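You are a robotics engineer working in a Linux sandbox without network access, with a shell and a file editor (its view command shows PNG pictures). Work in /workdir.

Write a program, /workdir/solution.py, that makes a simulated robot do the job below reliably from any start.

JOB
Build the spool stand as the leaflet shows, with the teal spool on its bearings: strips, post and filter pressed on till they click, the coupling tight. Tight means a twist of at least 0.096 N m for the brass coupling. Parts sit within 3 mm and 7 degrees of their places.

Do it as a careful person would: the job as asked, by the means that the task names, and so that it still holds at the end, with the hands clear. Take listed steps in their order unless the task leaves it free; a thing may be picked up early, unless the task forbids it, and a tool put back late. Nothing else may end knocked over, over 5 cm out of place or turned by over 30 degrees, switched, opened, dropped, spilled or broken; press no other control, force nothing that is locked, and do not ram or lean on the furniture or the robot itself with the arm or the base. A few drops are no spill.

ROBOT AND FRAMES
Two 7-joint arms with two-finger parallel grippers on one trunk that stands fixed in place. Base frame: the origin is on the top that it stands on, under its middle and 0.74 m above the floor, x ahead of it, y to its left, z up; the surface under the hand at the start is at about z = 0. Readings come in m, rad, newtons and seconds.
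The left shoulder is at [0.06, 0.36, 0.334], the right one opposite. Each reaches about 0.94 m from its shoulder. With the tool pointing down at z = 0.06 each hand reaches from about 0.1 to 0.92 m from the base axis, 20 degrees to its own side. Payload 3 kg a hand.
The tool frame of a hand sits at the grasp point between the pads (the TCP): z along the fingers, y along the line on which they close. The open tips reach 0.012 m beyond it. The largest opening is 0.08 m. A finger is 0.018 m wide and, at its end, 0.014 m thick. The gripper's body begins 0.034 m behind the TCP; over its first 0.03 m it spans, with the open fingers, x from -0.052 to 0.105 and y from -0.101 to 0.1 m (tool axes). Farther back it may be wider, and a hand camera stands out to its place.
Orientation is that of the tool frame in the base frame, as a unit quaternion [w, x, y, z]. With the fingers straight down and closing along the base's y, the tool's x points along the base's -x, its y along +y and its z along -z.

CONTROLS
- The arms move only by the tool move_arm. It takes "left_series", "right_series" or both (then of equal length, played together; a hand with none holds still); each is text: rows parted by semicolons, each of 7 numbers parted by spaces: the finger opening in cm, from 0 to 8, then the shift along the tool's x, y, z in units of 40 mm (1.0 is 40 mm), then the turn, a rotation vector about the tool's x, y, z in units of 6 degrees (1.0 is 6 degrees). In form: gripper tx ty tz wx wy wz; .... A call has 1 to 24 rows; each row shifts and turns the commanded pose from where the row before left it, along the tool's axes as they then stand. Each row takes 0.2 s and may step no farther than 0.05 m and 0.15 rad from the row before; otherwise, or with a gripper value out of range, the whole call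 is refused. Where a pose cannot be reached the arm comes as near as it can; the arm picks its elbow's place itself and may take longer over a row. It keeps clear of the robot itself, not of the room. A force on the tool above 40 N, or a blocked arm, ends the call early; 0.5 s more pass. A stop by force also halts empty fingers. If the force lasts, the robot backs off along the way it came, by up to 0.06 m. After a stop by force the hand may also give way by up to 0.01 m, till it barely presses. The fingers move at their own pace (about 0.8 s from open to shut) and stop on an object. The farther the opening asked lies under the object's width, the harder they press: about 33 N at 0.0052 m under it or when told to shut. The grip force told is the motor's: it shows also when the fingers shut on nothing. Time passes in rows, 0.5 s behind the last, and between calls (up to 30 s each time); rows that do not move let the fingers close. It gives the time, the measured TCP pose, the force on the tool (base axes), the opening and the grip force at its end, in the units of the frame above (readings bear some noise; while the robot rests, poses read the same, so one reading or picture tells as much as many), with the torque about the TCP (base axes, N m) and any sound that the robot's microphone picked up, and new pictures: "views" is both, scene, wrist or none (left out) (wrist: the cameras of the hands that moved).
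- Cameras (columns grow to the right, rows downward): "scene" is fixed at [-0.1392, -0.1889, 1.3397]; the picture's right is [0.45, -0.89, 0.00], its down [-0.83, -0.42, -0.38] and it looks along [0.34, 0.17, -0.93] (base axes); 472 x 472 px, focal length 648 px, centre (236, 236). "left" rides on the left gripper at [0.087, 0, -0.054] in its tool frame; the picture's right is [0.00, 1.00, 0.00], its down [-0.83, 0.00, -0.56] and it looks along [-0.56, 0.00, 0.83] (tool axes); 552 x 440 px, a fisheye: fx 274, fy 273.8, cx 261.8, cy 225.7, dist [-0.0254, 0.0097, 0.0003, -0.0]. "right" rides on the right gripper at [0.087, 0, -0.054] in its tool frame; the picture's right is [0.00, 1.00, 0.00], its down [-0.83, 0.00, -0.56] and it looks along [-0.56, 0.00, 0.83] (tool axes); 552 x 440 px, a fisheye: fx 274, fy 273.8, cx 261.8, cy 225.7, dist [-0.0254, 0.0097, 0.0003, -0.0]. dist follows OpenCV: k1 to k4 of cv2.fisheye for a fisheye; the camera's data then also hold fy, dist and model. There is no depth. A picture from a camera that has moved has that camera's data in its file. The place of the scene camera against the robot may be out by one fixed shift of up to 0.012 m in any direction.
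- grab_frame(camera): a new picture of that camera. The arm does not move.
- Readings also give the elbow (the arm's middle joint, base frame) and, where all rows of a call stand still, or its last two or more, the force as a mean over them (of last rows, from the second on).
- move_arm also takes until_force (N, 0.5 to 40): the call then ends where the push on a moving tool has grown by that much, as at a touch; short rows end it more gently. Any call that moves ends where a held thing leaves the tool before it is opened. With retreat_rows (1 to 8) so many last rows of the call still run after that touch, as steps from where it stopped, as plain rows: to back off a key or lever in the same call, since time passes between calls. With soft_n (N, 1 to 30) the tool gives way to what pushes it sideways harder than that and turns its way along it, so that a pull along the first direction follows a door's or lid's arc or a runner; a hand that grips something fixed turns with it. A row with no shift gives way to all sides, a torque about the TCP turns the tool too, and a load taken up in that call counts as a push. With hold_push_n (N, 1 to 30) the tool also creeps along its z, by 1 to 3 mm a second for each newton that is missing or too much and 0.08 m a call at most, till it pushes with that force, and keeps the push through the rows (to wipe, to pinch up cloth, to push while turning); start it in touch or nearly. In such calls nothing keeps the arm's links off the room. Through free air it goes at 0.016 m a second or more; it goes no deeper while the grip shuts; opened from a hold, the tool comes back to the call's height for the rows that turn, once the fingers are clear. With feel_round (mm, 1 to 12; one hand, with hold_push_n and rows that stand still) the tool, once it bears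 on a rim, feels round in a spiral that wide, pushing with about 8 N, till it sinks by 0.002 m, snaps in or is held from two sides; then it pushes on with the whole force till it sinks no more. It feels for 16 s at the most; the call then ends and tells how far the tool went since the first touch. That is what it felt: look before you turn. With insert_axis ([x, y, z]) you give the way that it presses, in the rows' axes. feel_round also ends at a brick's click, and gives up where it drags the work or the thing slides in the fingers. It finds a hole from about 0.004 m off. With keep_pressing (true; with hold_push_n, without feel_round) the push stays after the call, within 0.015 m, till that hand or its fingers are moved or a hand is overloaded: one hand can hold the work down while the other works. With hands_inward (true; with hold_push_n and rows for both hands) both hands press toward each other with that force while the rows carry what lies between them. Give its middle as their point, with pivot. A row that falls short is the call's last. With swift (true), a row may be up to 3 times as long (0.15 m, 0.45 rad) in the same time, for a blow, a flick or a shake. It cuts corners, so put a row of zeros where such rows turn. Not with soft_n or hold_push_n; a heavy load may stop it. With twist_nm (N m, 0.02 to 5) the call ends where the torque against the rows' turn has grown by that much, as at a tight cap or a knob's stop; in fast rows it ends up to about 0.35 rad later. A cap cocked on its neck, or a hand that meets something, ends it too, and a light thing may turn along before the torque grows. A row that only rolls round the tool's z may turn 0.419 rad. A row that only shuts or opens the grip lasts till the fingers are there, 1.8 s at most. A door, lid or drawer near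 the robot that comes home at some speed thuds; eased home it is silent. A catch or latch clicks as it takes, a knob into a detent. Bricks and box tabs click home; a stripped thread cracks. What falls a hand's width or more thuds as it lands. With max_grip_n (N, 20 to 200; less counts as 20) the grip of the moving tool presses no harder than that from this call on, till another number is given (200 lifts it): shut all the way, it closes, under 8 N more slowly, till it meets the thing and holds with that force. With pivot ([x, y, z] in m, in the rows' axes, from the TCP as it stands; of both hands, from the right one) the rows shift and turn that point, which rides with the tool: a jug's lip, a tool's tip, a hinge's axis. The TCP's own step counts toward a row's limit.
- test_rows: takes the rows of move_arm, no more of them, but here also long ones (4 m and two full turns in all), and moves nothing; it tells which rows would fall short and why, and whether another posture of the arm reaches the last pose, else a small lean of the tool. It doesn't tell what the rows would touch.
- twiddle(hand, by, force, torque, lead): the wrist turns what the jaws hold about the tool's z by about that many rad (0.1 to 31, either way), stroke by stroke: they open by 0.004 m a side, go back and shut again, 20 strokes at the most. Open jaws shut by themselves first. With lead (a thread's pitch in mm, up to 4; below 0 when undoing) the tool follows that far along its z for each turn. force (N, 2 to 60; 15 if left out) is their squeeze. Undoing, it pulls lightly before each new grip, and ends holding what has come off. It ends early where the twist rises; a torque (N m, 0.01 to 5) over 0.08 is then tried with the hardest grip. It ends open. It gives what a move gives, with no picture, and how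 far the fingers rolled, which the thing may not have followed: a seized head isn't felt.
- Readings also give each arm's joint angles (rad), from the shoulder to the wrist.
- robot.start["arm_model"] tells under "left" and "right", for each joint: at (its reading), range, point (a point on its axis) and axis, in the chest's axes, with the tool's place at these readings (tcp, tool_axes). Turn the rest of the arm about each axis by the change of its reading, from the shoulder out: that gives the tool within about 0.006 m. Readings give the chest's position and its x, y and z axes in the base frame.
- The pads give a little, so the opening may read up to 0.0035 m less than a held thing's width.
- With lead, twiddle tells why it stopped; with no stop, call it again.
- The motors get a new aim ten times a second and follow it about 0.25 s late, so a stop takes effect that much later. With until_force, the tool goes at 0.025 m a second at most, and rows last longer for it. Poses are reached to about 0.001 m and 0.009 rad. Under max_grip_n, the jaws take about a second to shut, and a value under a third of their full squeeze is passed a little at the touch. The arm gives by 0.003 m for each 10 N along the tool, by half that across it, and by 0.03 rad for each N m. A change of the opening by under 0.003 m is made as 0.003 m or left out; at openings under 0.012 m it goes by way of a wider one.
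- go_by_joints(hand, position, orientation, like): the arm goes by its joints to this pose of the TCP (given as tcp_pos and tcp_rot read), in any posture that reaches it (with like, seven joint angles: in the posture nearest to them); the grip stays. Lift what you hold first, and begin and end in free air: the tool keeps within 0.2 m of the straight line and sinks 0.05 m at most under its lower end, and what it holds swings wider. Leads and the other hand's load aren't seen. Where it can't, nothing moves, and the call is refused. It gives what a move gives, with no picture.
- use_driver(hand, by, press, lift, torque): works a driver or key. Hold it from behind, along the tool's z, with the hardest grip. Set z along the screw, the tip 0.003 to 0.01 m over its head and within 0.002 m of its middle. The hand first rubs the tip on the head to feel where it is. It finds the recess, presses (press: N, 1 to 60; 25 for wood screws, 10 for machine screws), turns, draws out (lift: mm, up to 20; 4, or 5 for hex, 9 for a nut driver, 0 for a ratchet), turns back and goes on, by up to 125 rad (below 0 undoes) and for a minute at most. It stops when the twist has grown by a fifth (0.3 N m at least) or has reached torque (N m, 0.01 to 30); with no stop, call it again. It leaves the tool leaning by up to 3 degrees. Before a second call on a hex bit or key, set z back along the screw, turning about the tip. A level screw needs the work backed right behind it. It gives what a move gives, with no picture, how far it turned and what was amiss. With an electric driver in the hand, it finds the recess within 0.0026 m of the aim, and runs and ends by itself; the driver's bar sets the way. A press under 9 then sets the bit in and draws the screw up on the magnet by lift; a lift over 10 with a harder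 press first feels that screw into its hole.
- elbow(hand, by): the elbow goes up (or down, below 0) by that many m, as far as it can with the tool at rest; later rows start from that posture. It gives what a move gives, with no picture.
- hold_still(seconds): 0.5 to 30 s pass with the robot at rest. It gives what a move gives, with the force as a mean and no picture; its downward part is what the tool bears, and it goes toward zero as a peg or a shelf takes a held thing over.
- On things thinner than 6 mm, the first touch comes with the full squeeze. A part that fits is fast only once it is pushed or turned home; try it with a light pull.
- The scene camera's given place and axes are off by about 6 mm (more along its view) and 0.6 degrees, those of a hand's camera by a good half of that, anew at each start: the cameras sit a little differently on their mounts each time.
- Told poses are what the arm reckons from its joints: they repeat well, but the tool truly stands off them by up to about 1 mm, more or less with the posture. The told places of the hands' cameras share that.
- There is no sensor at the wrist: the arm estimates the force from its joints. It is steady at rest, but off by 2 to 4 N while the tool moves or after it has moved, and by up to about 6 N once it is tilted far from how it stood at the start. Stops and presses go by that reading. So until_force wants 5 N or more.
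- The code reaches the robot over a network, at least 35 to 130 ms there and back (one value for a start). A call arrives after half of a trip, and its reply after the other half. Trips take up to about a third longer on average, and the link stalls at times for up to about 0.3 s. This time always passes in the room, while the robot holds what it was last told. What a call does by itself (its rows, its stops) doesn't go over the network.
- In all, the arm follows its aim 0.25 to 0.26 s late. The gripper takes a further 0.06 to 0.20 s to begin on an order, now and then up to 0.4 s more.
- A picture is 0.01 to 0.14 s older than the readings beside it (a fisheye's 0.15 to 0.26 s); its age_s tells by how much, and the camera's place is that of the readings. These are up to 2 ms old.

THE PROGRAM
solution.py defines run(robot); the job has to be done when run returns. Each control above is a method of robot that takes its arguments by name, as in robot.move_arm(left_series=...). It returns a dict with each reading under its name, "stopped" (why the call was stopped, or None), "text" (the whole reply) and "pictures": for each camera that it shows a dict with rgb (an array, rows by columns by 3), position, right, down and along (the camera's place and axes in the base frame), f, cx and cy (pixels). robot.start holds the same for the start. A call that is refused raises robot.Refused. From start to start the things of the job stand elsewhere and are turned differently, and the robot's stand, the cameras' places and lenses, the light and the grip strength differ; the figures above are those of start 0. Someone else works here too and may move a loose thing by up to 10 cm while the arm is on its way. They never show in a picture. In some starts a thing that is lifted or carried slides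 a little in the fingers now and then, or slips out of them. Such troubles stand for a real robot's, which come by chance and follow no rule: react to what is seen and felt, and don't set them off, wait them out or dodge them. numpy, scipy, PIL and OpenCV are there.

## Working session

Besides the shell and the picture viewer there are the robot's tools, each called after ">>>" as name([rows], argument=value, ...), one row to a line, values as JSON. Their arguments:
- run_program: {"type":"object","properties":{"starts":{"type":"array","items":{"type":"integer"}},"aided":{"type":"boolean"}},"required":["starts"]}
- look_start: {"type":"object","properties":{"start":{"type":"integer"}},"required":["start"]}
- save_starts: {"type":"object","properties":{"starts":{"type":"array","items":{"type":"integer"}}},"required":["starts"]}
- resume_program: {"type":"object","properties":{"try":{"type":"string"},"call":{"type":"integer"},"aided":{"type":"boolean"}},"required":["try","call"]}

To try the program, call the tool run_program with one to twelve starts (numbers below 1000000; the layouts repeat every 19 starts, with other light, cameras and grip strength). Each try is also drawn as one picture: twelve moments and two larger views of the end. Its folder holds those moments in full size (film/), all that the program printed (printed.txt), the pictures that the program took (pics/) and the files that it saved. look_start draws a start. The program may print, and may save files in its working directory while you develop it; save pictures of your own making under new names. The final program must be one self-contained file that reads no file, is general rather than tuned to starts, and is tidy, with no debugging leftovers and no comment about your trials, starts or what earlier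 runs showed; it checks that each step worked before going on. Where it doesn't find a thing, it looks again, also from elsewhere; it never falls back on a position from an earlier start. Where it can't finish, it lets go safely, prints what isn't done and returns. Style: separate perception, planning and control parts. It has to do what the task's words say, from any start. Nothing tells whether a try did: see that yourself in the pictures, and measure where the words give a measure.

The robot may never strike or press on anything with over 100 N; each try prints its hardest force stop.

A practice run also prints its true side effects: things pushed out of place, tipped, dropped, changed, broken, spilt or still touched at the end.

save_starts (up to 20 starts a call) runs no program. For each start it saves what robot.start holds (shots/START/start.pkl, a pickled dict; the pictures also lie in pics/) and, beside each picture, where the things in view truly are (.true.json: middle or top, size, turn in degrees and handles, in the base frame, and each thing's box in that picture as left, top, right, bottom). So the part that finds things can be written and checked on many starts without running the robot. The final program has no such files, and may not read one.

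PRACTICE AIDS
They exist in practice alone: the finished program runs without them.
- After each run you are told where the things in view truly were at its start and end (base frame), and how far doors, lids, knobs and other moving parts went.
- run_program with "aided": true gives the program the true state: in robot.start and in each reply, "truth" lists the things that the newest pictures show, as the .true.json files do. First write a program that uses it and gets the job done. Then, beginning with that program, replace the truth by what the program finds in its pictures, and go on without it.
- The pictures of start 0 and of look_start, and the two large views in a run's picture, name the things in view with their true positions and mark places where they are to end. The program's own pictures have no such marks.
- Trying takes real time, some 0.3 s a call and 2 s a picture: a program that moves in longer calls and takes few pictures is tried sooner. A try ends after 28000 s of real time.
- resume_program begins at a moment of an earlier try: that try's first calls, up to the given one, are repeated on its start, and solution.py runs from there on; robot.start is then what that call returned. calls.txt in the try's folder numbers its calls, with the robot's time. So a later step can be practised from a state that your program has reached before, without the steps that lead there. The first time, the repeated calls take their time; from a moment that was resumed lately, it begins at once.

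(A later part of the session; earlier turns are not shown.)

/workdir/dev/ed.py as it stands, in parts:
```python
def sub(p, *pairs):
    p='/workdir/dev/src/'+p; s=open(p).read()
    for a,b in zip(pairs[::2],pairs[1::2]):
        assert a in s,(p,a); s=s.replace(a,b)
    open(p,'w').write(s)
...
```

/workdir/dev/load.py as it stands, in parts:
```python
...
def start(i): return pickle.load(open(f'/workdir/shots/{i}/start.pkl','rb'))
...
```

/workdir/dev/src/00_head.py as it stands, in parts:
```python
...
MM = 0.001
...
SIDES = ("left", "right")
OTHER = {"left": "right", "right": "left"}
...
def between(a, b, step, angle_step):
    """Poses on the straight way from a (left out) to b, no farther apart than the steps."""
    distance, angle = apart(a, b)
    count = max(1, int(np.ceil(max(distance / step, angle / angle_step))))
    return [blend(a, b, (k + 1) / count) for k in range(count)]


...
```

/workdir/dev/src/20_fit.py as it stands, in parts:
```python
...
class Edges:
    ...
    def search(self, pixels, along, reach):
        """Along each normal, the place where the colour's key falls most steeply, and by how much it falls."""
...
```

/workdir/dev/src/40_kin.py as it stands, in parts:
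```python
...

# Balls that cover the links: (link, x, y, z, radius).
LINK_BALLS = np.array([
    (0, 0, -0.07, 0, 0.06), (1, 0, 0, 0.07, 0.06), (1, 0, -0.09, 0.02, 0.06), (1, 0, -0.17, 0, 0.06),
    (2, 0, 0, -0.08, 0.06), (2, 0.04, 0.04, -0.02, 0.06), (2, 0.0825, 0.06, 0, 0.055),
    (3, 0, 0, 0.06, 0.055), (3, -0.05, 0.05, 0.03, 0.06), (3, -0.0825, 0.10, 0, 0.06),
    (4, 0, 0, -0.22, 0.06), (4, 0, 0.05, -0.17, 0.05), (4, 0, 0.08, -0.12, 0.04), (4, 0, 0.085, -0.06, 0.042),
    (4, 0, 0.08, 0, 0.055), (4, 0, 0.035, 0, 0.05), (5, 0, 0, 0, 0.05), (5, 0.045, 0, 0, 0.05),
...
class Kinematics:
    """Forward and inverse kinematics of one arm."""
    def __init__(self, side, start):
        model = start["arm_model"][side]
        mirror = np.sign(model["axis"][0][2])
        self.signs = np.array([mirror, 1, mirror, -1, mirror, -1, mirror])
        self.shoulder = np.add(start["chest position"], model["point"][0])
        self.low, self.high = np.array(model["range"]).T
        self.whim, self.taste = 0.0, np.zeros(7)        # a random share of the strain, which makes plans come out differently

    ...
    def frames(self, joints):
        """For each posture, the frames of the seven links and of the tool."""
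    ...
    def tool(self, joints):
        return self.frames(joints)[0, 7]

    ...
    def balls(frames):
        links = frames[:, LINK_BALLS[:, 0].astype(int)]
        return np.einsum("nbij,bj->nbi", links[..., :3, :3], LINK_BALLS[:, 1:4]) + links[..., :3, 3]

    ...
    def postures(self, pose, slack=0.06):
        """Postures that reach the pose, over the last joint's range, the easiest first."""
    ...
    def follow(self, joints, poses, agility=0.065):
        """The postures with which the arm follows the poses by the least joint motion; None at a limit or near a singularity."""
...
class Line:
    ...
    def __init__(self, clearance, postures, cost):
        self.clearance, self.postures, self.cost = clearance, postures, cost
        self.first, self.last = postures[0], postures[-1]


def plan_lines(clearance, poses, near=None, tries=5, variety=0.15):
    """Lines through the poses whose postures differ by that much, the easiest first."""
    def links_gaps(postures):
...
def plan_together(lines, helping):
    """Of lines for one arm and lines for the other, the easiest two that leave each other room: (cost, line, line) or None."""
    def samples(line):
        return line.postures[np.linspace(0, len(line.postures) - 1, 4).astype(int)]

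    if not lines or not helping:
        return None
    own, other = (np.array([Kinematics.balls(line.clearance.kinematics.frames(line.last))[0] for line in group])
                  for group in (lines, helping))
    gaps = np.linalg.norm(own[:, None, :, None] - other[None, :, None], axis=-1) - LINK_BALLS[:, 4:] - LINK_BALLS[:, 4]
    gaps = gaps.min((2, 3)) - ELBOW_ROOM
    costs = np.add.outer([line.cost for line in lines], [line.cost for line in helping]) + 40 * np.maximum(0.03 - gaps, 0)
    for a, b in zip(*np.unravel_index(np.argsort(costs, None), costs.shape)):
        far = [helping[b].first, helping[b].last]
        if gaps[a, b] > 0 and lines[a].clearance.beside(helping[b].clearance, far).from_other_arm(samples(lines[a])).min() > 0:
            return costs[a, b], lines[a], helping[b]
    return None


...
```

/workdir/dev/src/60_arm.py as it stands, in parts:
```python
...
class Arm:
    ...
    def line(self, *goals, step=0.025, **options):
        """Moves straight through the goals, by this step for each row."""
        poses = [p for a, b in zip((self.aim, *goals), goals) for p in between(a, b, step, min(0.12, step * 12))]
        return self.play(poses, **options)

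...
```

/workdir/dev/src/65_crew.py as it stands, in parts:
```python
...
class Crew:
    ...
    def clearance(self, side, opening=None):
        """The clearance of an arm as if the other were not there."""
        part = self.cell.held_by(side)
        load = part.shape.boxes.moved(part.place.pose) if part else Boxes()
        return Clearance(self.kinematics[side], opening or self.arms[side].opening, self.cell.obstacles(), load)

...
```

```bash
cd /workdir; cat dev/src/20_fit.py dev/src/30_cell.py
```

```text
# ======================================================================================
# Perception: fitting shapes to pictures
# ======================================================================================

MIN_CONTRAST = 0.06     # the least step of a key that counts as an edge, in units of the table's brightness
BRIGHTNESS_KEYS = [COLOURS.index("white"), COLOURS.index("black")]
# For each colour: its hue, how far the hue may differ, and the least saturation.
HUES = {"blue": (-134, 16, 0.33), "yellow": (46, 10, 0.42), "pink": (-9, 12, 0.35), "brass": (41, 13, 0.33),
        "red": (4, 16, 0.14), "teal": (175, 16, 0.3), "orange": (30, 10, 0.3)}


class Guess:
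    """A pose that a fit may change; the spread (mm and degrees, in its carrier's axes) tells how readily."""

    def __init__(self, pose, spread):
        self.pose = self.prior = pose
        self.spread = np.maximum(np.repeat(spread, 6 // len(spread)) * np.repeat([MM, DEG], 3), 1e-7)

    def offset(self):
        return np.r_[self.pose[:3, 3] - self.prior[:3, 3], rotvec(self.pose[:3, :3] @ self.prior[:3, :3].T)]

    def change(self, step):
        self.pose = pose_of(turn(*step[3:])[:3, :3] @ self.pose[:3, :3], self.pose[:3, 3] + step[:3])


def chained(chain):
    """The poses in the base frame of guesses that each ride on the one before."""
    return list(itertools.accumulate((guess.pose for guess in chain), np.matmul))


class Body:
    """A thing with its place: on the table (no carrier), on another body, or in the hand of that side."""

    def __init__(self, shape, pose, spread=(0, 0), carrier=None):
        self.shape, self.carrier, self.place = shape, carrier, Guess(pose, spread)

    def chain(self, tools):
        if isinstance(self.carrier, Body):
            return self.carrier.chain(tools) + [self.place]
        return ([tools[self.carrier]] if self.carrier else []) + [self.place]

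    def pose(self, tools=None):
        return chained(self.chain(tools))[-1]

    def middle(self, tools=None):
        return apply(self.pose(tools), self.shape.middle)

    def doubt(self, *spread):
        """Frees the place for the next fit."""
        self.place = Guess(self.place.pose, spread)
        return self


class View:
    """A picture of a hand's camera, with the places of both hands at that moment."""

    def __init__(self, picture, side, lens, tools, openings):
        self.side, self.lens, self.tools, self.openings = side, lens, tools, openings
        self.centre = np.array([picture["cx"], picture["cy"]])
        self.focal = np.array([picture["f"], picture["fy"]])
        self.distortion = np.r_[picture["dist"][::-1], 1]
        self.image = self.balanced(picture["rgb"])
        self.size = np.array(self.image.shape[1::-1])
        self.keyed = {}
        red, green, blue = cv2.GaussianBlur(self.image, (0, 0), 0.8).transpose(2, 0, 1)
        top, least = np.max([red, green, blue], 0), np.min([red, green, blue], 0)
        self.hue = np.degrees(np.arctan2(np.sqrt(3) * (green - blue), 2 * red - green - blue))
        self.saturation, self.brightness = (top - least) / (top + 0.15), (red + green + blue) / 3

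    @staticmethod
    def balanced(rgb):
        """The picture scaled so that its commonest grey, the table's, is one in each colour."""
        image = np.asarray(rgb, np.float32)
        sample = cv2.blur(image, (5, 5))[20:340:6, 70:-70:6].reshape(-1, 3) + 1
        tint = sample / sample.mean(1, keepdims=True)
        grey = np.ones(3)
        for width in (0.3, 0.15, 0.08):
            grey = np.median(tint[np.argsort(np.abs(tint - grey).max(1))[:int(len(tint) * (0.3 + width))]], 0)
        return image / (grey * np.median(sample.mean(1))).astype(np.float32)

    def steadied(self, *spread):
        """A copy whose fits leave this view alone; the spread tells how far its own camera may give."""
        twin = copy.copy(self)
        twin.tools = {side: Guess(tool.pose, (0, 0)) for side, tool in self.tools.items()}
        twin.lens = Guess(self.lens.pose, spread or (0, 0))
        return twin

    def key(self, colour):
        if colour not in self.keyed:
            self.keyed[colour] = self.image @ np.array(KEYS[colour], np.float32)
        return self.keyed[colour]

    def masks(self, colour):
        """The pixels of that colour, by one or more thresholds."""
        if colour == "white":
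            return [(self.brightness > level) & (self.saturation < 0.3) for level in (1.15, 1.35, 1.6)]
        hue, width, saturation = HUES[colour]
        return [(np.abs((self.hue - hue + 180) % 360 - 180) < width) & (self.saturation > saturation)]

    @property
    def chain(self):
        return [self.tools[self.side], self.lens]

    @property
    def camera(self):
        return self.tools[self.side].pose @ self.lens.pose

    def project(self, points):
        local = apply(inverse(self.camera), points)
        radius = np.hypot(local[..., 0], local[..., 1]) + 1e-12
        angle = np.arctan2(radius, local[..., 2])
        bent = angle * np.polyval(self.distortion, np.minimum(angle, 1.5) ** 2)
        return self.centre + self.focal * local[..., :2] * (bent / radius)[..., None]

    def on_level(self, pixels, height):
        """Where the rays through the pixels meet the level plane at that height."""
        flat = (pixels - self.centre) / self.focal
        bent = angle = np.linalg.norm(flat, axis=-1, keepdims=True)
        for _ in range(3):
            angle = bent / np.polyval(self.distortion, angle ** 2)
        rays = np.concatenate([unit(flat) * np.sin(angle), np.cos(angle)], -1) @ self.camera[:3, :3].T
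        eye = self.camera[:3, 3]
        return eye + rays * (height - eye[2]) / np.minimum(rays[..., 2:], -1e-3)

    def shows(self, points):
        """Which points lie in the picture and are not hidden by a hand."""
        pixels = self.project(points)
        inside = ((pixels > 4) & (pixels < self.size - 5)).all(1) & (np.linalg.norm(pixels - self.centre, axis=1) < 268)
        for side, tool in self.tools.items():
            boxes = finger_shadows(self.openings[side]) + (GRIPPER.grown(1.5 * MM) if side == self.side else PALM + WRIST)
            inside[inside] = ~boxes.moved(tool.pose).hide(self.camera[:3, 3], points[inside])
        return inside

    def sample(self, image, pixels):
        pixels = pixels.astype(np.float32)
        return cv2.remap(image, pixels[..., 0], pixels[..., 1], cv2.INTER_CUBIC, borderMode=cv2.BORDER_REPLICATE)


class Edges:
    """The edge points of one body that should show in one view, and where the picture has them."""

    def __init__(self, view, body, scene, reach):
        """scene: all bodies that may hide it or stand behind it; reach: how far to search, in pixels."""
        self.view, self.body = view, body
        shape, pose, eye = body.shape, body.pose(view.tools), view.camera[:3, 3]
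        index, outward = shape.edges_seen_from(apply(inverse(pose), eye))
        points, outward = apply(pose, shape.points[index]), outward @ pose[:3, :3].T
        pixel = np.linalg.norm(points - eye, axis=1, keepdims=True) / view.focal[0]
        beside = points + outward * pixel * 2.5
        keep = view.shows(points - outward * pixel * 1.5)
        keep[keep] = view.shows(beside[keep])
        for other in scene if keep.any() else ():
            kept = index[keep]
            local = inverse(other.pose(view.tools))
            own_eye = apply(local, eye)
            behind = other.shape.hits(own_eye, apply(local, beside[keep]))
            alike = np.array(other.shape.piece_colours) == shape.colours[kept, None]
            if other is body:
                alike |= ~shape.is_mark[kept, None] & (np.array(shape.piece_colours) >= 0)
                spoilt = other.shape.hits(own_eye, shape.points[kept]).min(1) < 0.995
            else:
                spoilt = np.minimum(behind, other.shape.hits(own_eye, apply(local, (2 * points - beside)[keep]))).min(1) < 1
                alike |= np.isin(shape.colours[kept, None], BRIGHTNESS_KEYS)
            keep[keep] = ~(spoilt | (alike & np.isfinite(behind)).any(1))
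        self.index, points, outward = index[keep], points[keep], outward[keep]
        if not keep.any():
            return
        pixels = view.project(points)
        along = unit(view.project(points + 1e-4 * shape.tangents[self.index] @ pose[:3, :3].T) - pixels)
        normals = along[:, ::-1] * (1, -1)
        self.normals = normals * np.sign((normals * (view.project(points + 1e-4 * outward) - pixels)).sum(1))[:, None]
        offsets, self.contrast = self.search(pixels, along, reach)
        self.found = pixels + self.normals * offsets[:, None]

    def search(self, pixels, along, reach):
        """Along each normal, the place where the colour's key falls most steeply, and by how much it falls."""
        steps = np.arange(-reach - 3, reach + 3.01, 0.5)
        profiles = np.zeros((len(pixels), len(steps)))
        colours = self.body.shape.colours[self.index]
        for colour in np.unique(colours):
            rows = colours == colour
            lines = pixels[rows, None] + self.normals[rows, None] * steps[:, None]
            image = self.view.key(COLOURS[colour])
            profiles[rows] = np.mean([self.view.sample(image, lines + s * along[rows, None]) for s in (-1, 0, 1)], 0)
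        slopes = -ndimage.gaussian_filter1d(profiles, 1.6, axis=1, order=1, mode="nearest") * 6
        peaks = (slopes >= np.roll(slopes, 1, 1)) & (slopes > np.roll(slopes, -1, 1)) & (np.abs(steps) <= reach + 0.5)
        best = np.argmax(peaks * slopes * np.exp(-0.7 * (steps / reach) ** 2), 1).clip(1, len(steps) - 2)
        rows = np.arange(len(best))
        before, at, after = (slopes[rows, best + k] for k in (-1, 0, 1))
        offsets = steps[best] + 0.25 * np.clip((after - before) / (2 * at - before - after + 1e-9), -1, 1)
        return offsets, at * peaks[rows, best]

    def points(self):
        return apply(self.body.pose(self.view.tools), self.body.shape.points[self.index])

    def errors(self):
        return ((self.found - self.view.project(self.points())) * self.normals).sum(1)

    def agreeing(self):
        return (np.abs(self.errors()) < 1.0) & (self.contrast > MIN_CONTRAST)

    def slopes(self):
        """For each guess on which the points' places in the picture hang, how they follow it along their normals."""
        points = self.points()
        moved = self.view.project(points[:, None] + 1e-5 * np.eye(3)) - self.view.project(points)[:, None]
        gradient = (moved * self.normals[:, None]).sum(2) / 1e-5
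        for chain, sign in ((self.body.chain(self.view.tools), 1), (self.view.chain, -1)):
            for guess, pose in zip(chain, chained(chain)):
                axes = pose[:3, :3] @ guess.pose[:3, :3].T
                yield guess, sign * np.hstack([gradient @ axes, np.cross(points - pose[:3, 3], gradient) @ axes])


def fit(views, bodies, others=(), reaches=(9, 5, 2.5, 2)):
    """Adjusts the bodies, the hands and the lenses till the edges match; gives the edges of the last round."""
    scene = list(bodies) + [body for body in others if body not in bodies]
    for reach in reaches:
        edges = [Edges(view, body, scene, reach) for view in views for body in bodies]
        edges = [e for e in edges if len(e.index)]
        guesses = list({id(g): g for e in edges for g in e.body.chain(e.view.tools) + e.view.chain}.values())
        columns = {id(guess): slice(6 * k, 6 * k + 6) for k, guess in enumerate(guesses)}
        for scale in np.array([0.5, 0.3, 0.2]) * reach if edges else ():
            spread = np.concatenate([guess.spread for guess in guesses])
            normal, pull = np.eye(len(spread)), -np.concatenate([guess.offset() for guess in guesses]) / spread
            for e in edges:
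                errors, jacobian = e.errors(), np.zeros((len(e.index), len(spread)))
                for guess, slopes in e.slopes():
                    jacobian[:, columns[id(guess)]] += slopes * guess.spread
                weights = np.clip(e.contrast / (3 * MIN_CONTRAST) - 0.25, 0, 1) / (1 + (errors / scale) ** 2) ** 2
                weights = weights / max(0.8, 0.4 * reach) ** 2
                normal += jacobian.T @ (jacobian * weights[:, None])
                pull += jacobian.T @ (weights * errors)
            change = np.linalg.solve(normal, pull) * spread
            for guess in guesses:
                guess.change(change[columns[id(guess)]])
    return edges


def agreement(edges, body, least=12):
    """The share of the body's edge points that the pictures bear out."""
    marks = np.concatenate([e.agreeing() for e in edges if e.body is body] + [np.zeros(0)])
    return marks.sum() / max(len(marks), least)


def in_sight(edges, body, least=16):
    return sum(len(e.index) for e in edges if e.body is body) >= least


def track(views, bodies, others, spreads):
    """Like fit; but a body of the spreads that is not borne out is sought farther off, within its spread."""
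    edges = fit(views, bodies, others)
    for body, spread in spreads.items():
        before, place = agreement(edges, body), body.place
        if before < 0.75:
            body.place = Guess(place.prior, spread)
            fit([view.steadied() for view in views], [body], others, (24, 16, 10, 6, 3))
            if agreement(fit([view.steadied(0.7, 0.1) for view in views], [body], others, (3, 2)), body) < before + 0.05:
                body.place = place
            edges = fit(views, bodies, others)
    return edges


# ======================================================================================
# What is known of the room and the things in it
# ======================================================================================

TABLE = Boxes.spans((-400, 1200, -1500, 1500, -100, 0))
CAMERA_POLE = Boxes.spans((-60, 48, -48, 48, 0, 70), (-150, 55, -45, 45, 70, 130), (-250, 20, -120, 45, 130, 1300))


CHOCK = Boxes.spans((-54, 54, -84, -61, -38, 38))       # in the spool's axes
HOLDER = Boxes.spans((-22, 22, -22, 22, -14.5, -4))     # what stays of the holder under a bearing, in its axes

# How far seated parts may be off their places.
PLAY = {"frame": (0.2, 0.2, 0.1, 0.2, 1.5, 0.2), "post": (0.2, 0.3), "coupling": (0.2, 0.2, 0.6, 0.3, 0.3, 8)}


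class Part(Body):
    """A body of the kit; while a hand holds it, with its grasp, and with the pick and the pose that it was taken from."""

    def __init__(self, kind, pose):
        super().__init__(kind.shape, pose, LYING)
        self.kind, self.name, self.grasp, self.origin = kind, kind.name, None, None

    def hand_to(self, carrier, pose, *spread):
        self.carrier, self.place = carrier, Guess(pose, spread)

    def boxes(self):
        return self.shape.boxes.moved(self.pose())


class Cell:
    """The fixed obstacles and the parts."""

    def __init__(self, hands):
        """Till the survey has told more, only the air between and above the hands counts as free."""
        self.left_edge = max(hands["left"][1, 3] + 0.125, 0.49)
        self.far_edge = max(hand[0, 3] for hand in hands.values()) + 0.07
        self.fixtures = Boxes.spans((100, 1200, -1500, 1500, 0, 190))
        self.stands = Boxes()   # the chock and the holder
        self.parts = []
        self.fitted = {}        # the part of each step that is on its seat
        self.done = set()       # the steps whose part is also fast, as far as it has to be
        self.hints = []         # places near which lost parts may be
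        self.workplace = None   # the pose of the base that was last found good for the work

    @property
    def base(self):
        return self.of_kind("base")[0]

    def with_parts(self, parts):
        """A cell like this one with only those parts in it."""
        twin = copy.copy(self)
        twin.parts, twin.fitted = parts, {step: part for step, part in self.fitted.items() if part in parts}
        return twin

    def movables(self):
        """The parts that may be moved out of the way."""
        return [part for part in self.lying() if part.name != "spool" and part.pose()[2, 3] < 12 * MM]

    def enter(self, kind, pose):
        part = Part(kind, pose)
        self.parts.append(part)
        if kind.name == "spool" or kind.name == "bearing" and pose[2, 3] > 0.01:
            self.stands = self.stands + (CHOCK if kind.name == "spool" else HOLDER).moved(pose)
        return part

    def seat(self, part, seat, spin=UPRIGHT):
        part.hand_to(seat.carrier, seat.pose @ spin, *PLAY.get(part.name, (0, 0)))
        self.fitted[seat.step] = part

    def lose(self, part, near):
        """Forgets a part that is not where it was thought to be, and all that sat on it."""
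        for other in [other for other in self.parts if other.carrier is part]:
            self.lose(other, near)
        self.parts.remove(part)
        self.fitted = {step: other for step, other in self.fitted.items() if other is not part}
        self.done &= set(self.fitted)
        self.hints.append(np.array([near[0], near[1], 0]))

    def missing(self):
        return [kind for kind in KINDS.values() if len(self.of_kind(kind.name)) < kind.count]

    def of_kind(self, name):
        return [part for part in self.parts if part.name == name]

    def held_by(self, side):
        return next((part for part in self.parts if part.carrier == side), None)

    def carried(self):
        return self.held_by("left") or self.held_by("right")

    def lying(self, *names):
        """The parts on the table: all but the base, or those with these names."""
        return [part for part in self.parts if part.carrier is None and (part.name in names if names else part.name != "base")]

    def standing(self):
        return [part for part in self.parts if part.carrier not in SIDES]

    def rails(self):
        """The frames in the base with what sits on them."""
        return [part for part in self.fitted.values() if part.name in ("frame", "bearing", "strip")]

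    def room(self):
        walls = Boxes.spans((-400, 1200, self.left_edge / MM + 5, 2000, 0, 1500), (self.far_edge / MM + 5, 2000, -1500, 1500, 0, 1500))
        return CAMERA_POLE + walls + self.fixtures + self.stands

    def obstacles(self, without=(), table=TABLE):
        return sum((part.boxes() for part in self.standing() if part not in without), table + self.room())

    def is_open_table(self, body):
        """Whether a body lies on the table, clear of the fixtures and of the other parts."""
        middle = body.middle()
        others = [part for part in self.standing() if part.name != "base" or middle[2] < BASE_TOP * MM]
        boxes = sum((part.boxes() for part in others), self.fixtures + CAMERA_POLE)
        return -0.1 < middle[0] < self.far_edge and middle[1] < self.left_edge and boxes.distances(middle[None]).min() > 3 * MM


def furnish(cell, views, far_views):
    """Enters the walls, the leaflet, the base and the spool into the cell."""
    left_edge, far_edge = find_table_edges(views + far_views)
    bases, spools = (find(KINDS[name], views) for name in ("base", "spool"))
    if None in (left_edge, far_edge) or not bases or bases[0][0] < 0.6 or not spools or spools[0][0] < 0.5:
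        raise Trouble("the table's edges, the base or the spool are not in sight")
    base, spool = bases[0][1], spools[0][1]
    score, leaflet = find_leaflet(views, far_edge, base.middle()[1])
    if score < 0.4:
        raise Trouble("the leaflet is not in sight")
    # To the right of the spool lie the things of another job, with a leaflet of their own.
    corner = apply(leaflet.pose(), (0.21, 0, 0))
    other_leaflet = Boxes.spans((0, 900, 0, 324, -200, 2)).moved(shift(*corner) @ turn(z=-np.pi / 2) @ turn(x=LEAFLET_SLOPE))
    other_things = Boxes.spans((250, 600, -1200, spool.middle()[1] / MM - 75, 0, 45))
    cell.left_edge, cell.far_edge = left_edge, far_edge
    cell.fixtures = LEAFLET.boxes.moved(leaflet.pose()) + other_leaflet + other_things
    cell.enter(KINDS["base"], base.pose())
    cell.enter(KINDS["spool"], label_first(views, spool))


def label_first(views, spool):
    """The spool's pose with its axis towards its label."""
    return spool.pose() @ turn(y=np.pi * (label_side(views, spool) < 0))


def find_loose(cell, kind, views, rests=None):
    """Enters the missing parts of this kind that the views show on the open table."""
    for score, body in find(kind, views, cell.standing(), rests):
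        if score > 0.3 and kind in cell.missing() and cell.is_open_table(body):
            cell.enter(kind, label_first(views, body) if kind.name == "spool" else body.pose())


def revise(cell, views):
    """Brings the cell up to date by the views: the base's place, the parts that are gone, and those that turn up."""
    views, base = [view.steadied(0.7, 0.1) for view in views], cell.base.doubt(*LYING)
    edges = track(views, [base], cell.parts, {base: NUDGED})
    if in_sight(edges, base, 100) and agreement(edges, base) < 0.5:
        for score, body in find(KINDS["base"], views)[:1]:
            base.place = body.place if score > 0.5 else base.place
    for part in [part for part in cell.standing() if part is not base]:
        near = [view for view in views if np.linalg.norm(view.camera[:3, 3] - part.middle()) < 0.36]
        edges = fit(near, [part.doubt(*LYING) if part.carrier is None else part], cell.parts, (5, 3, 2))
        if part in cell.parts and in_sight(edges, part, 24) and agreement(edges, part) < (0.4 if part.carrier is None else 0.2):
            cell.lose(part, part.middle())
    for kind in cell.missing():
        find_loose(cell, kind, views, kind.rests)
```

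```bash
cd /workdir; cat dev/harness.py dev/x_bear.py dev/last.sh dev/brief.sh dev/load.py dev/fits.py dev/ed.py; ls dev runs | tail -80
```

```text
# ---- dev harness ----
import pickle, time, os, traceback
np.set_printoptions(precision=3, suppress=True, linewidth=170)
_log = None
CALLS = [0]
def log(*a):
    global _log
    if _log is None: _log = open('log.txt', 'w')
    print(f"[{CALLS[0]}]", *a, file=_log, flush=True)
exec(open('/workdir/dev/dbg.py').read())
_call = Link.call
def _logged(self, name, **kw):
    try:
        r = _call(self, name, **kw)
    except Trouble as t:
        log('REFUSED', name, t, {k: np.round(v, 3) if isinstance(v, list) else v for k, v in kw.items()}, [np.round(self.readings[s + '_joint angles'], 2) for s in SIDES]); raise
    CALLS[0] += 1
    if name not in ('grab_frame', 'hold_still'):
        sd = kw.get('hand') or ('left' if 'left_series' in kw else 'right')
        extra = [l for l in r['text'].split('\n') if l and not l.startswith(('left_', 'right_', 'clock', 'chest', 'truth', 'head', 'stopped')) and 'joints allow' not in l]
        opts = {k: v for k, v in kw.items() if k not in ('left_series', 'right_series', 'position', 'orientation', 'like', 'hand')}
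        miss = np.abs(np.array(r[sd + '_joint angles']) - kw['like']).max() if 'like' in kw else 0
        log(f"  t={r['clock']:.1f}", name[:4], sd[0], np.round(np.array(r[sd + '_tcp_pos']) / MM, 1), 'F', np.round(r[sd + '_wrist_force'], 1), f"w{r[sd + '_gripper_width'] / MM:.1f} g{r[sd + '_grasp_force']:.0f}", opts or '', f"miss{miss:.2f}" if miss > 0.1 else '', r['stopped'] or '', *extra)
    return r
Link.call = _logged
_look = Crew.look
def _looked(self, *sides, **kw):
    V = _look(self, *sides, **kw)
    for v in V:
        v.tag = f"{CALLS[0]:04d}_{v.side}"
    return V
Crew.look = _looked
_View = View.__init__
def _vinit(self, picture, *a):
    _View(self, picture, *a); self.picture = picture
View.__init__ = _vinit
def dump_views(name, V, crew):
    pickle.dump(dict(S=[dict(pic=v.picture, side=v.side, tools={s: t.prior for s, t in v.tools.items()}, openings=v.openings) for v in V], state=state_of(crew)), open(name + '.pkl', 'wb'))
def save_im(name, im): cv2.imwrite(name + '.png', np.ascontiguousarray(im[..., ::-1]))
def state_of(crew):
    c = crew.cell
    return dict(le=c.left_edge, fe=c.far_edge, fx=(c.fixtures.poses, c.fixtures.halves), calls=CALLS[0], fitted={k: c.parts.index(p) for k, p in c.fitted.items()}, stands=(c.stands.poses, c.stands.halves), hints=c.hints, workplace=c.workplace, done=c.done, troubles=crew.troubles, ways={s: a.way_out for s, a in crew.arms.items()},
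                origins=[p.origin and (p.origin[0].side, all_grasps(p).index(p.origin[0].grasp), p.origin[1]) for p in c.parts],
                priors=[p.place.prior for p in c.parts], grasps=[p.grasp and all_grasps(p).index(p.grasp) for p in c.parts], rng=pickle.dumps(crew.rng),
                parts=[(p.kind.name, c.parts.index(p.carrier) if isinstance(p.carrier, Body) else p.carrier, p.place.pose, p.place.spread) for p in c.parts],
                lenses={s: (l.pose, l.spread) for s, l in crew.lenses.items()}, arms={s: (a.aim, a.grip) for s, a in crew.arms.items()},
                readings={k: v for k, v in crew.link.readings.items() if k not in ('pictures', 'truth')})
def checkpoint(crew, name):
    pickle.dump(state_of(crew), open(f'ck_{name}.pkl', 'wb')); log('CHECKPOINT', name)
def restored(robot, path):
    d = pickle.load(open(path, 'rb'))
    robot_start = dict(d['readings']); robot_start.update(robot.start)
    class R:
        start = robot_start
        def __getattr__(self, k): return getattr(robot, k)
    crew = Crew(R()); restore_state(crew, d); CALLS[0] = d['calls']
    for s, (aim, grip) in d['arms'].items(): crew.arms[s].aim, crew.arms[s].grip = aim, grip
    return crew
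def guarded(body):
    def run(robot):
        box = {}
        try:
            body(robot, box)
        except Exception as e:
            log(traceback.format_exc()); print('failed:', e)
            if 'crew' in box: checkpoint(box['crew'], 'fail')
    return run
_fit = fit
SAVE_FITS = [True]
def fit(views, bodies, others=(), reaches=(9, 5, 2.5, 2)):
    edges = _fit(views, bodies, others, reaches)
    import inspect
    who = [f.function for f in inspect.stack()[1:4]]
    if SAVE_FITS[0] and 'find' not in who and 'find_leaflet' not in who and 0 < len(views) <= 4 and 'revise' not in who and all(hasattr(v, 'tag') for v in views):
        os.makedirs('fits', exist_ok=True)
        for v in views:
            try: save_im('fits/' + v.tag, draw(v, edges, 560))
            except Exception as e: log('draw', e)
        pickle.dump(dict(S=[dict(pic=v.picture, side=v.side, tools={s: t.prior for s, t in v.tools.items()}, openings=v.openings) for v in views], state=state_of(CREW[0])), open('fits/' + views[-1].tag + '.pkl', 'wb'))
        for b in bodies: log('   fit', getattr(getattr(b, 'kind', None), 'name', '?'), f"{agreement(edges, b):.2f}", f"n{sum(len(e.index) for e in edges if e.body is b)}", off(b.place))
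        if len(views) > 1: log('   tools', *[s[0] + off(t) for s, t in views[-1].tools.items() if t.spread.max() > 1e-6])
    return edges
CREW = [None]
_Crew = Crew.__init__
def _cinit(self, robot):
    _Crew(self, robot); CREW[0] = self
Crew.__init__ = _cinit

NAMES = dict(base='stand base', frame='side frame', bearing='ball bearing', strip='cover strip', post='guide post', coupling='brass coupling', filter='dust filter', spool='teal')
_sight = Crew.sight
def _sighted(self, sides, parts, trusted):
    V = _sight(self, sides, parts, trusted); T = self.link.readings.get('truth'); out = []
    for p in parts if T else ():
        m = p.middle(V[0].tools); c = [np.array(t['centre']) for t in T if NAMES[p.name] in t['name']]
        if c: out.append(f"{p.name}{np.round((m - min(c, key=lambda x: np.linalg.norm(x - m))) / MM, 1)}")
    if out: log('   err', *out)
    return V
Crew.sight = _sighted
def traced(name):
    f = globals()[name]
    def g(*a, **k):
        log('>>', name, *[getattr(x, 'step', None) or getattr(x, 'name', None) or (x if isinstance(x, (tuple, str)) else '') or (f"{x.side} tilt{x.grasp.tilt} c{x.cost:.1f}" if isinstance(x, Pick) else f"tilt{x.tilt} {np.round(x.pose[:3, 3] / MM)}" if isinstance(x, Grasp) else '') for x in a[1:]])
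        if name in ('do_step', 'place_base', 'back_off') or name == 'hand_over' and 0: checkpoint(CREW[0], f'{CALLS[0]:04d}')
        try: return f(*a, **k)
        except Trouble as t:
            if not getattr(t, 'told', 0): t.told = 1; log('TROUBLE', t, '@', '<'.join(f'{x.name}:{x.lineno}' for x in traceback.extract_tb(t.__traceback__)[::-1] if x.name not in ('g', '_logged', '_sighted')))
            raise
    globals()[name] = g
for _n in 'do_step place_base back_off review pick_up lay slide hand_over put_back take_stock look_at'.split(): traced(_n)
_bring = Job.bring
def _brought(self):
    checkpoint(self.crew, f'{CALLS[0]:04d}'); log('>> bring', self.seat.step, self.arm.side, f'tilt{self.fitting.hold.tilt} c{self.fitting.cost:.1f}'); _bring(self)
Job.bring = _brought
_lose = Cell.lose
def _lost(self, part, near): log('LOSE', part.name, np.round(near, 3)); _lose(self, part, near)
Cell.lose = _lost
_enter = Cell.enter
def _entered(self, kind, pose): log('enter', kind.name, pp(pose)); return _enter(self, kind, pose)
Cell.enter = _entered
_run = run
def run(robot):
    import glob
    global Crew, take_stock
    t0 = time.time()
    if robot.start['clock'] > 0:
        me = os.getcwd().rsplit('_start', 1)[1]
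        for f in sorted(glob.glob(f'/workdir/runs/*_start{me}/ck_[0-9]*.pkl'), reverse=True):
            r = pickle.load(open(f, 'rb'))['readings']
            if abs(r['clock'] - robot.start['clock']) < 0.3 and np.abs(np.subtract(r['left_tcp_pos'], robot.start['left_tcp_pos'])).max() < 2e-3: break
        else: return print('no checkpoint', robot.start['clock'])
        crew = restored(robot, f); log('from', f); crew.was_troubled = crew.troubles and 'back_off' in open(os.path.dirname(f) + '/log.txt').read().split('CHECKPOINT ' + f[-8:-4])[0][-200:]
        Crew = lambda robot: crew
        def take_stock(crew):
            if crew.was_troubled or any(a.way_out for a in crew.arms.values()): persist(crew, recover)
    try: _run(robot)
    except Exception as e:
        log(traceback.format_exc()); print('crashed:', repr(e))
    checkpoint(CREW[0], f'{CALLS[0]:04d}'); log('END', len(CREW[0].cell.done), f'{time.time() - t0:.0f}s'); print('done', len(CREW[0].cell.done), 'calls', CALLS[0])
def snap(crew,name):
    r=crew.link.robot.grab_frame(camera='scene'); pickle.dump((r['pictures']['scene'],{s:a.joints for s,a in crew.arms.items()}),open(f'scene_{name}.pkl','wb'))
def fit_bearing(job):
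    arm=job.arm; snap(job.crew,'a')
    arm.reach(job.tool(0, 30, 19), step=0.012); job.sight(); res=[]
    for mode,dx,dy in [(0,0,0),(1,0,0),(0,0,-1),(0,1,0),(0,-1,0),(0,0,1),(1,0,-1.2),(1,1.2,0),(1,-1.2,0),(1,0,1.2),(0,0,-1.8),(1,0,0),(0,0,0)]:
        outward=job.seat.carrier.pose()[:3, 2]
        arm.reach(job.tool(z=22), step=0.01); job.sight(); job.sight()
        pin=job.seat.at()[:3,3]; F=job.seat.carrier.pose()
        if mode==0:
            arm.creep(job.tool(dx,dy,15.8), -0.006 * outward)
            arm.advance(-0.0065 * outward, step=0.001)
        else:
            arm.creep(job.tool(dx,dy,15.8), -0.006 * outward)
            a=arm.aim; t=np.linspace(0,1,37)[1:]; r=1.2*np.minimum(1,np.minimum(t*8,(1-t)*8))
            arm.play([shift(*F[:3,:3]@np.array([ri*np.cos(ti*6*np.pi),ri*np.sin(ti*6*np.pi),-6.5*ti])*MM)@a for ri,ti in zip(r,t)])
        at=F[:3,:3].T@(arm.pose-job.tool())[:3,3]/MM
        job.sight(); d=F[:3,:3].T@(pin-job.seat.at()[:3,3])/MM
        print(mode,dx,dy,'hand',at.round(1),'pin moved',d.round(1))
        arm.advance(0.012 * outward)
    snap(job.crew,'b')
    raise SystemError('end')
FITTERS['bearing']=fit_bearing
#!/bin/bash
# last.sh start [from call] [to call] [width] : log of the newest run of that start
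d=$(ls -d /workdir/runs/*_start$1 | tail -1); echo $d
awk -v n=${2:-0} -v m=${3:-99999} '/^\[[0-9]+\]/{c=substr($1,2)+0} c>=n && c<=m' $d/log.txt | grep -v '^ *[~^]*$' | sed "s#stopped in row \([0-9]*\) ([a-z]* hand): the force on the tool changed by as much as was asked; the commanded pose now lies on the row.s line, as far along as the tool got#STOP\1#g; s/  */ /g; s/\[ /[/g; s/ \]/]/g" | cut -c1-${4:-200}
#!/bin/bash
# brief.sh start.. : the main events of the newest run of each start
for s in "$@"; do d=$(ls -d /workdir/runs/*_start$s | tail -1); echo "== $d"
grep -E 'TROUBLE|LOSE|REFUSED|END|Error|thud|crack|>> (lay|slide|put_back)|NOTE' $d/log.txt | sed 's/  */ /g' | cut -c1-230; done
import glob,pickle,json,time,sys
sys.path.insert(0,'/workdir/dev')
for _f in sorted(glob.glob('/workdir/dev/src/*.py')): exec(compile(open(_f).read(),_f,'exec'))
np.set_printoptions(precision=3,suppress=True,linewidth=170)
from vis import wr,grid,gain
def start(i): return pickle.load(open(f'/workdir/shots/{i}/start.pkl','rb'))
def truth(i):
    out=[]
    for c in ('scene','left','right'):
        for t in json.load(open(f'/workdir/shots/{i}/pics/000_{c}.true.json'))['things']:
            if not any(o['name']==t['name'] and o['centre']==t['centre'] for o in out): out.append(t)
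    return out
exec(open('/workdir/dev/dbg.py').read())
def offline(path):
    d=pickle.load(open(path,'rb'))
    class R: start=d['readings']
    crew=Crew(R()); restore_state(crew,d)
    for s,(aim,grip) in d['arms'].items(): crew.arms[s].aim,crew.arms[s].grip=aim,grip
    return crew
# fits.py call call ... : montage of the newest run's fit overlays -> tmp/a.png
import sys,glob,cv2,os
sys.path.insert(0,'/workdir/dev')
from vis import *
d=os.environ.get('RUN') and glob.glob('/workdir/runs/'+os.environ['RUN']+'*')[0] or sorted(glob.glob('/workdir/runs/*'))[-1]
S=int(os.environ.get('S',460))
ims=[]
for a in sys.argv[1:]:
    lo,hi=(a.split('-')*2)[:2]
    for f in sorted(glob.glob(d+'/fits/*.png')):
        if int(lo)<=int(os.path.basename(f)[:4])<=int(hi):
            im=cv2.imread(f)[...,::-1]; k=S/max(im.shape[:2]); im=cv2.resize(im,None,fx=k,fy=k,interpolation=cv2.INTER_AREA)
            im=gain(im,99.5) if im.max()<200 else im
            im=np.ascontiguousarray(im); cv2.putText(im,os.path.basename(f)[:6],(3,14),0,0.5,(255,255,255),1); ims.append(im)
wr('a.png',grid(ims,min(len(ims),int(os.environ.get('N',3)))))
def sub(p, *pairs):
    p='/workdir/dev/src/'+p; s=open(p).read()
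    for a,b in zip(pairs[::2],pairs[1::2]):
        assert a in s,(p,a); s=s.replace(a,b)
    open(p,'w').write(s)
def cut(p,a,b,new):
    p='/workdir/dev/src/'+p; s=open(p).read(); i=s.index(a); j=s.index(b,i) if b else len(s)
    open(p,'w').write(s[:i]+new+s[j:])
xlib.py

runs:
002_start3
003_start3
004_start3
005_start18
006_start17
007_start17
008_start0
008_start1
008_start2
008_start3
008_start4
008_start5
008_start6
008_start7
008_start8
008_start9
009_start10
009_start11
009_start12
009_start13
009_start14
009_start15
009_start16
009_start17
009_start18
010_start15
011_start15
012_start15
013_start15
014_start15
015_start15
016_start15
017_start15
018_start15
019_start15
020_start15
021_start15
022_start15
023_start15
024_start15
025_start15
026_start15
027_start15
028_start15
029_start15
030_start15
031_start15
032_start15
033_start15
034_start15
035_start15
036_start15
037_start15
038_start15
039_start15
040_start15
041_start15
042_start15
043_start15
044_start15
045_start15
046_start15
047_start15
048_start15
049_start15
050_start15
051_start15
052_start15
053_start15
054_start15
055_start12
056_start12
056_start2
057_start12
057_start15
058_start12
059_start12
```

```bash
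cd /workdir; grep -n "balls(" dev/*.py dev/src/*.py | grep -v "^dev/src/40"; cat > tmp/e.py <<'E'
exec(open('dev/ed.py').read())
sub('40_kin.py',
"# Balls that cover the links: (link, x, y, z, radius).","# Balls that cover the right arm's links: (link, x, y, z, radius). The left arm is its mirror image.",
"""        self.shoulder = np.add(""","""        self.ball_places = LINK_BALLS[:, 1:4] * np.where(LINK_BALLS[:, :1] % 2, (1, 1, mirror), (1, mirror, 1))
        self.shoulder = np.add(""",
"""    @staticmethod
    def balls(frames):""","""    def balls(self, frames):""",
"""links[..., :3, :3], LINK_BALLS[:, 1:4])""","""links[..., :3, :3], self.ball_places)""",
"""[Kinematics.balls(line.clearance.kinematics.frames(line.last))[0] for line in group])""","""[line.last_balls() for line in group])""",
"""    own, other = (np.array([line.last_balls() for line in group])
                  for group in (lines, helping))""","""    own, other = (np.array([line.last_balls() for line in group]) for group in (lines, helping))""",
"""        self.first, self.last = postures[0], postures[-1]
""","""        self.first, self.last = postures[0], postures[-1]

    def last_balls(self):
        return self.clearance.kinematics.balls(self.clearance.kinematics.frames(self.last))[0]
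""")
E
python3 tmp/e.py; cat > tmp/t.py <<'E'
exec(open('dev/load.py').read())
s=start(0)
for side in SIDES: print(side, Kinematics(side,s).signs)
E
python3 tmp/t.py; cat dev/mock.py; cat dev/par.sh; cat dev/x_probe.py
```

```text
dev/mock.py:8:    o=CREW.arms[OTHER[s]]; a,b=(x.kinematics.balls(x.kinematics.frames(x.joints))[0] for x in (arm,o))
dev/pview.py:19:            for b,r in zip(cl.kinematics.balls(f)[0],LINK_BALLS[:,4]): cv2.circle(im,tuple(map(int,px(b))),int(r*480),c,1)
left [-1.  1. -1. -1. -1. -1. -1.]
right [ 1.  1.  1. -1.  1. -1.  1.]
exec(open('/workdir/dev/load.py').read())
import types,traceback
S=dict(calls=0,zmax=0,gap=9,notes=[],step=None,width=0.0266,strokes=0)
def put(arm,q):
    T=arm.kinematics.tool(q); r=arm.link.readings; s=arm.side
    r[s+'_joint angles']=q; r[s+'_tcp_pos']=T[:3,3]; r[s+'_tcp_rot']=np.roll(Rotation.from_matrix(T[:3,:3]).as_quat(),1)
    S['zmax']=max(S['zmax'],T[2,3])
    o=CREW.arms[OTHER[s]]; a,b=(x.kinematics.balls(x.kinematics.frames(x.joints))[0] for x in (arm,o))
    g=(np.linalg.norm(a[:,None]-b,axis=-1)-LINK_BALLS[:,4:]-LINK_BALLS[:,4]).min()
    if g<S['gap']: S['gap']=g; S['where']=S['step']
def play(self,poses,grips=None,**o):
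    S['calls']+=1
    Q=self.kinematics.follow(self.joints,poses,0 if grips else 0.03)
    if Q is None and os.environ.get('V'):
        q=self.joints
        for k,p in enumerate(poses):
            n=self.kinematics.follow(q,[p],0.03)
            if n is None: sys.stdout.write(f"OOR {S['step']} {self.side} {k}/{len(poses)} q0 {self.joints.round(2)} q {q.round(2)} slack {self.kinematics.slack(q):.2f} {p[:3,3].round(3)}\n"); break
            q=n[0]
    if Q is None: raise Trouble('mock: out of reach '+'<'.join(f.name for f in traceback.extract_stack()[-3:-7:-1]))
    for q in Q: put(self,q)
    self.aim=poses[-1]
    if grips:
        self.grip=grips[-1]; self.link.readings[self.side+'_gripper_width']=self.grip or S['width']; S['width']=0.0266; self.link.clicks+=1
    self.link.clicks+=o.get('until_force',0)>20
    return dict(stopped=None)
def swing(self,path):
    for p in path:
        S['calls']+=int(np.ceil(np.abs((p-self.joints)/[0.7,0.6,0.9,0.7,1.2,1.0,1.8]).max()))
        for q in np.linspace(self.joints,p,12): put(self,q)
    self.aim=self.pose
def twiddle(self,a,t,p):
    self.play(between(self.aim,self.aim@turn(z=a),1,.12)); S['strokes']+=1; return S['strokes']>2
Arm.play,Arm.swing,Arm.twiddle=play,swing,twiddle
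def sight(self,sides,parts,trusted): S['calls']+=1+len(sides); return [types.SimpleNamespace(tools=self.tools(trusted))]
Crew.sight=sight; Crew.look=lambda self,*s,**k:[]
Job.verify=lambda *a:None; revise=lambda *a:None
_grip=grip
def grip(arm,part,g): S['width']=g.width; _grip(arm,part,g)
_watch=Job.bring
def watch(self):
    _watch(self)
    if len(self.cameras)<2: S['notes'].append('nowatch '+self.seat.name[:2])
Job.bring=watch
_do=do_step
def do_step(crew,step): S['step']=step; _do(crew,step)
import os
if os.environ.get('V'):
    _pp=plan_path
    def plan_path(cl,a,b,rng,*aa,**k):
        t=time.time(); r=_pp(cl,a,b,rng,*aa,**k)
        if not r and k.get('wanted'):
            if 'make_way' not in [f.name for f in traceback.extract_stack()]: pickle.dump((cl,a,b),open(f"/workdir/tmp/pp_{i}_{S['step'] and S['step'][0]}.pkl",'wb'))
            K=cl.kinematics; ('make_way' not in [f.name for f in traceback.extract_stack()]) and sys.stdout.write(f"{S['step']} {'<'.join(f.name for f in traceback.extract_stack()[-2:-6:-1])} sh{K.shoulder[1]:.1f} {K.tool(a)[:3,3].round(2)}->{K.tool(b)[:3,3].round(2)} {(cl.of(np.array([a,b]))/MM).round().tolist()} dq{(b-a).round(1)} {time.time()-t:.0f}s\n")
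        return r
if os.environ.get('V'):
    _cw=Crew.clear_the_way
    def cw(self,side,goal,then):
        try: _cw(self,side,goal,then)
        except NoWay:
            o=OTHER[side]; L=self.clearance_now(o,[goal,*then]); g=L.from_other_arm(self.waiting_postures[o])
            sys.stdout.write(f"CLEAR {S['step']} {side} {self.arms[side].pose[:3,3].round(2)}->{self.kinematics[side].tool(goal)[:3,3].round(2)} other {self.arms[o].pose[:3,3].round(2)} best {g.max()/MM:.0f} {(self.clearance(side).of(np.array([self.arms[side].joints,goal]))[:,0]/MM).round()} {bool(_pp(self.clearance(side),self.arms[side].joints,goal,self.rng))}\n")
            pickle.dump((self.clearance_now(side),self.arms[side].joints,goal),open(f"/workdir/tmp/cw_{i}.pkl",'wb')); raise
    Crew.clear_the_way=cw
if os.environ.get('V'):
    _g=Crew.gather
    def gat(self,*goals):
        try: _g(self,*goals)
        except NoWay:
            (s1,q1,_),(s2,q2,_)=goals; c=self.clearance_now(s1,q2)
            sys.stdout.write(f"GATHER {S['step']} {s1} {(c.of(q1)/MM).round()} {(self.clearance_now(s2,q1).of(q2)/MM).round()}\n"); pickle.dump((c,q1,q1),open(f"/workdir/tmp/ga_{i}.pkl",'wb')); raise
    Crew.gather=gat
for a in sys.argv[1:]:
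    i,_,seed=a.partition('.'); i=int(i)
    S.update(calls=0,zmax=0,gap=9,notes=[],step=None,strokes=0); t=time.time()
    crew=CREW=Crew(types.SimpleNamespace(start=start(i))); crew.cell=cell_of(i); crew.rng=np.random.default_rng(int(seed or 0))
    if seed:
        for _ in range(200):
            p=crew.cell.base if int(seed)%2 else crew.rng.choice(crew.cell.lying()); keep=p.place.pose; an=crew.rng.uniform(0,7)
            T=shift(*crew.rng.uniform(.05,.1)*np.array([np.cos(an),np.sin(an)]))@keep
            if p.shape.boxes.moved(T).gaps(crew.cell.obstacles([p],Boxes())).min()>.008: p.place.pose=T; break
    print=lambda *a:S['notes'].append(f"{S['step']} "+' '.join(map(str,a)))
    try:
        while len(crew.cell.done)<len(STEPS): persist(crew,do_next_step)
    except Trouble as e: print('GIVEUP',e); pickle.dump((crew.cell,{s:(a.joints,a.opening) for s,a in crew.arms.items()},S['step']),open(f'/workdir/tmp/gu_{a}.pkl','wb'))
    except Exception: print(traceback.format_exc())
    del print
    S['notes']=list(dict.fromkeys(S['notes'])); print(a,'done',len(crew.cell.done),'calls',S['calls'],f"zmax {S['zmax']:.2f} gap {S['gap']/MM:.0f}@{S.get('where')} {time.time()-t:.0f}s",*S['notes'],sep=' ',flush=True)
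#!/bin/bash
# par.sh script args.. : runs the script on the args in two halves
export OMP_NUM_THREADS=1 OPENBLAS_NUM_THREADS=1; s=$1; shift
printf '%s\n' "$@" | xargs -P2 -n1 python3 $s 2>&1
def run(robot):
    R=dict(robot.start); out=[]
    for side in SIDES:
        T=pose_of(Rotation.from_quat(np.roll(R[side+'_tcp_rot'],-1)).as_matrix(),R[side+'_tcp_pos'])
        rng=np.random.default_rng(1)
        away=unit(np.subtract(R[side+'_tcp_pos'],R[OTHER[side]+'_tcp_pos'])*(1,1,0))
        for k in range(30):
            P0=shift(*away*0.1+rng.normal(size=3)*(0.04,0.04,0.03)*(k>0))@T@turn(*rng.normal(size=3)*(.2,.2,.6)*(k>0))
            poses=[P0]+[shift(*-away*0.007*i)@P0 for i in range(1,24)]
            rows=[];b=T
            for p in poses:
                s=inverse(b)@p; rows.append(' '.join(f'{n:.4f}' for n in [R[side+'_gripper_width']*100 if side=='left' else 0,*s[:3,3]/.04,*rotvec(s)/(6*DEG)])); b=p
            try: t=robot.test_rows(**{side+'_series':'; '.join(rows)})['text']
            except robot.Refused as e: t='REF '+str(e)
            if k<2: print(t[:400])
            out.append((side,poses,t))
    pickle.dump(({k:v for k,v in R.items() if k not in('pictures','truth')},out),open('probe.pkl','wb'))
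```

```bash
cd /workdir; cat > tmp/t.py <<'E'
exec(open('dev/load.py').read())
import re
R,out=pickle.load(open('runs/058_start12/probe.pkl','rb'))
K={s:Kinematics(s,R) for s in SIDES}
print(out[0][2][:600])
for side,poses,t in out:
    m=re.search(r'row (\d+)[^\n]*other arm',t)
    if not m: continue
    k=int(m.group(1))-1
    q=np.array(R[side+'_joint angles']); T=K[side].tool(q)
    Q=K[side].follow(q,between(T,poses[0],.02,.1)+poses[1:k+1],0)
    if Q is None: continue
    o=OTHER[side]
    a=K[side].balls(K[side].frames(Q[-1]))[0]; b=K[o].balls(K[o].frames(np.array(R[o+'_joint angles'])))[0]
    g=np.linalg.norm(a[:,None]-b,axis=-1)-LINK_BALLS[:,4:]-LINK_BALLS[:,4]
    i,j=np.unravel_index(g.argmin(),g.shape); print(side,k,round(g.min()/MM),i,j,end=' | ')
E
python3 tmp/t.py
```

```text
every row is in reach
left 21 -10 20 20 | left 11 -38 14 19 | left 17 -69 12 18 | left 18 -30 14 21 | left 19 -29 18 18 | right 15 -11 18 14 | right 14 -14 18 13 | right 16 -15 18 14 | right 0 -13 18 14 | right 10 -9 19 14 | right 20 -10 18 14 | right 5 -19 18 14 | right 19 -13 18 13 | right 8 -18 18 14 | right 6 -19 18 14 | right 17 -11 19 14 | right 10 -14 18 14 | right 17 -14 18 14 | right 13 -3 14 14 | right 13 -18 18 14 | right 13 -20 18 14 | right 16 -15 18 14 | right 6 -17 18 14 | 
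```

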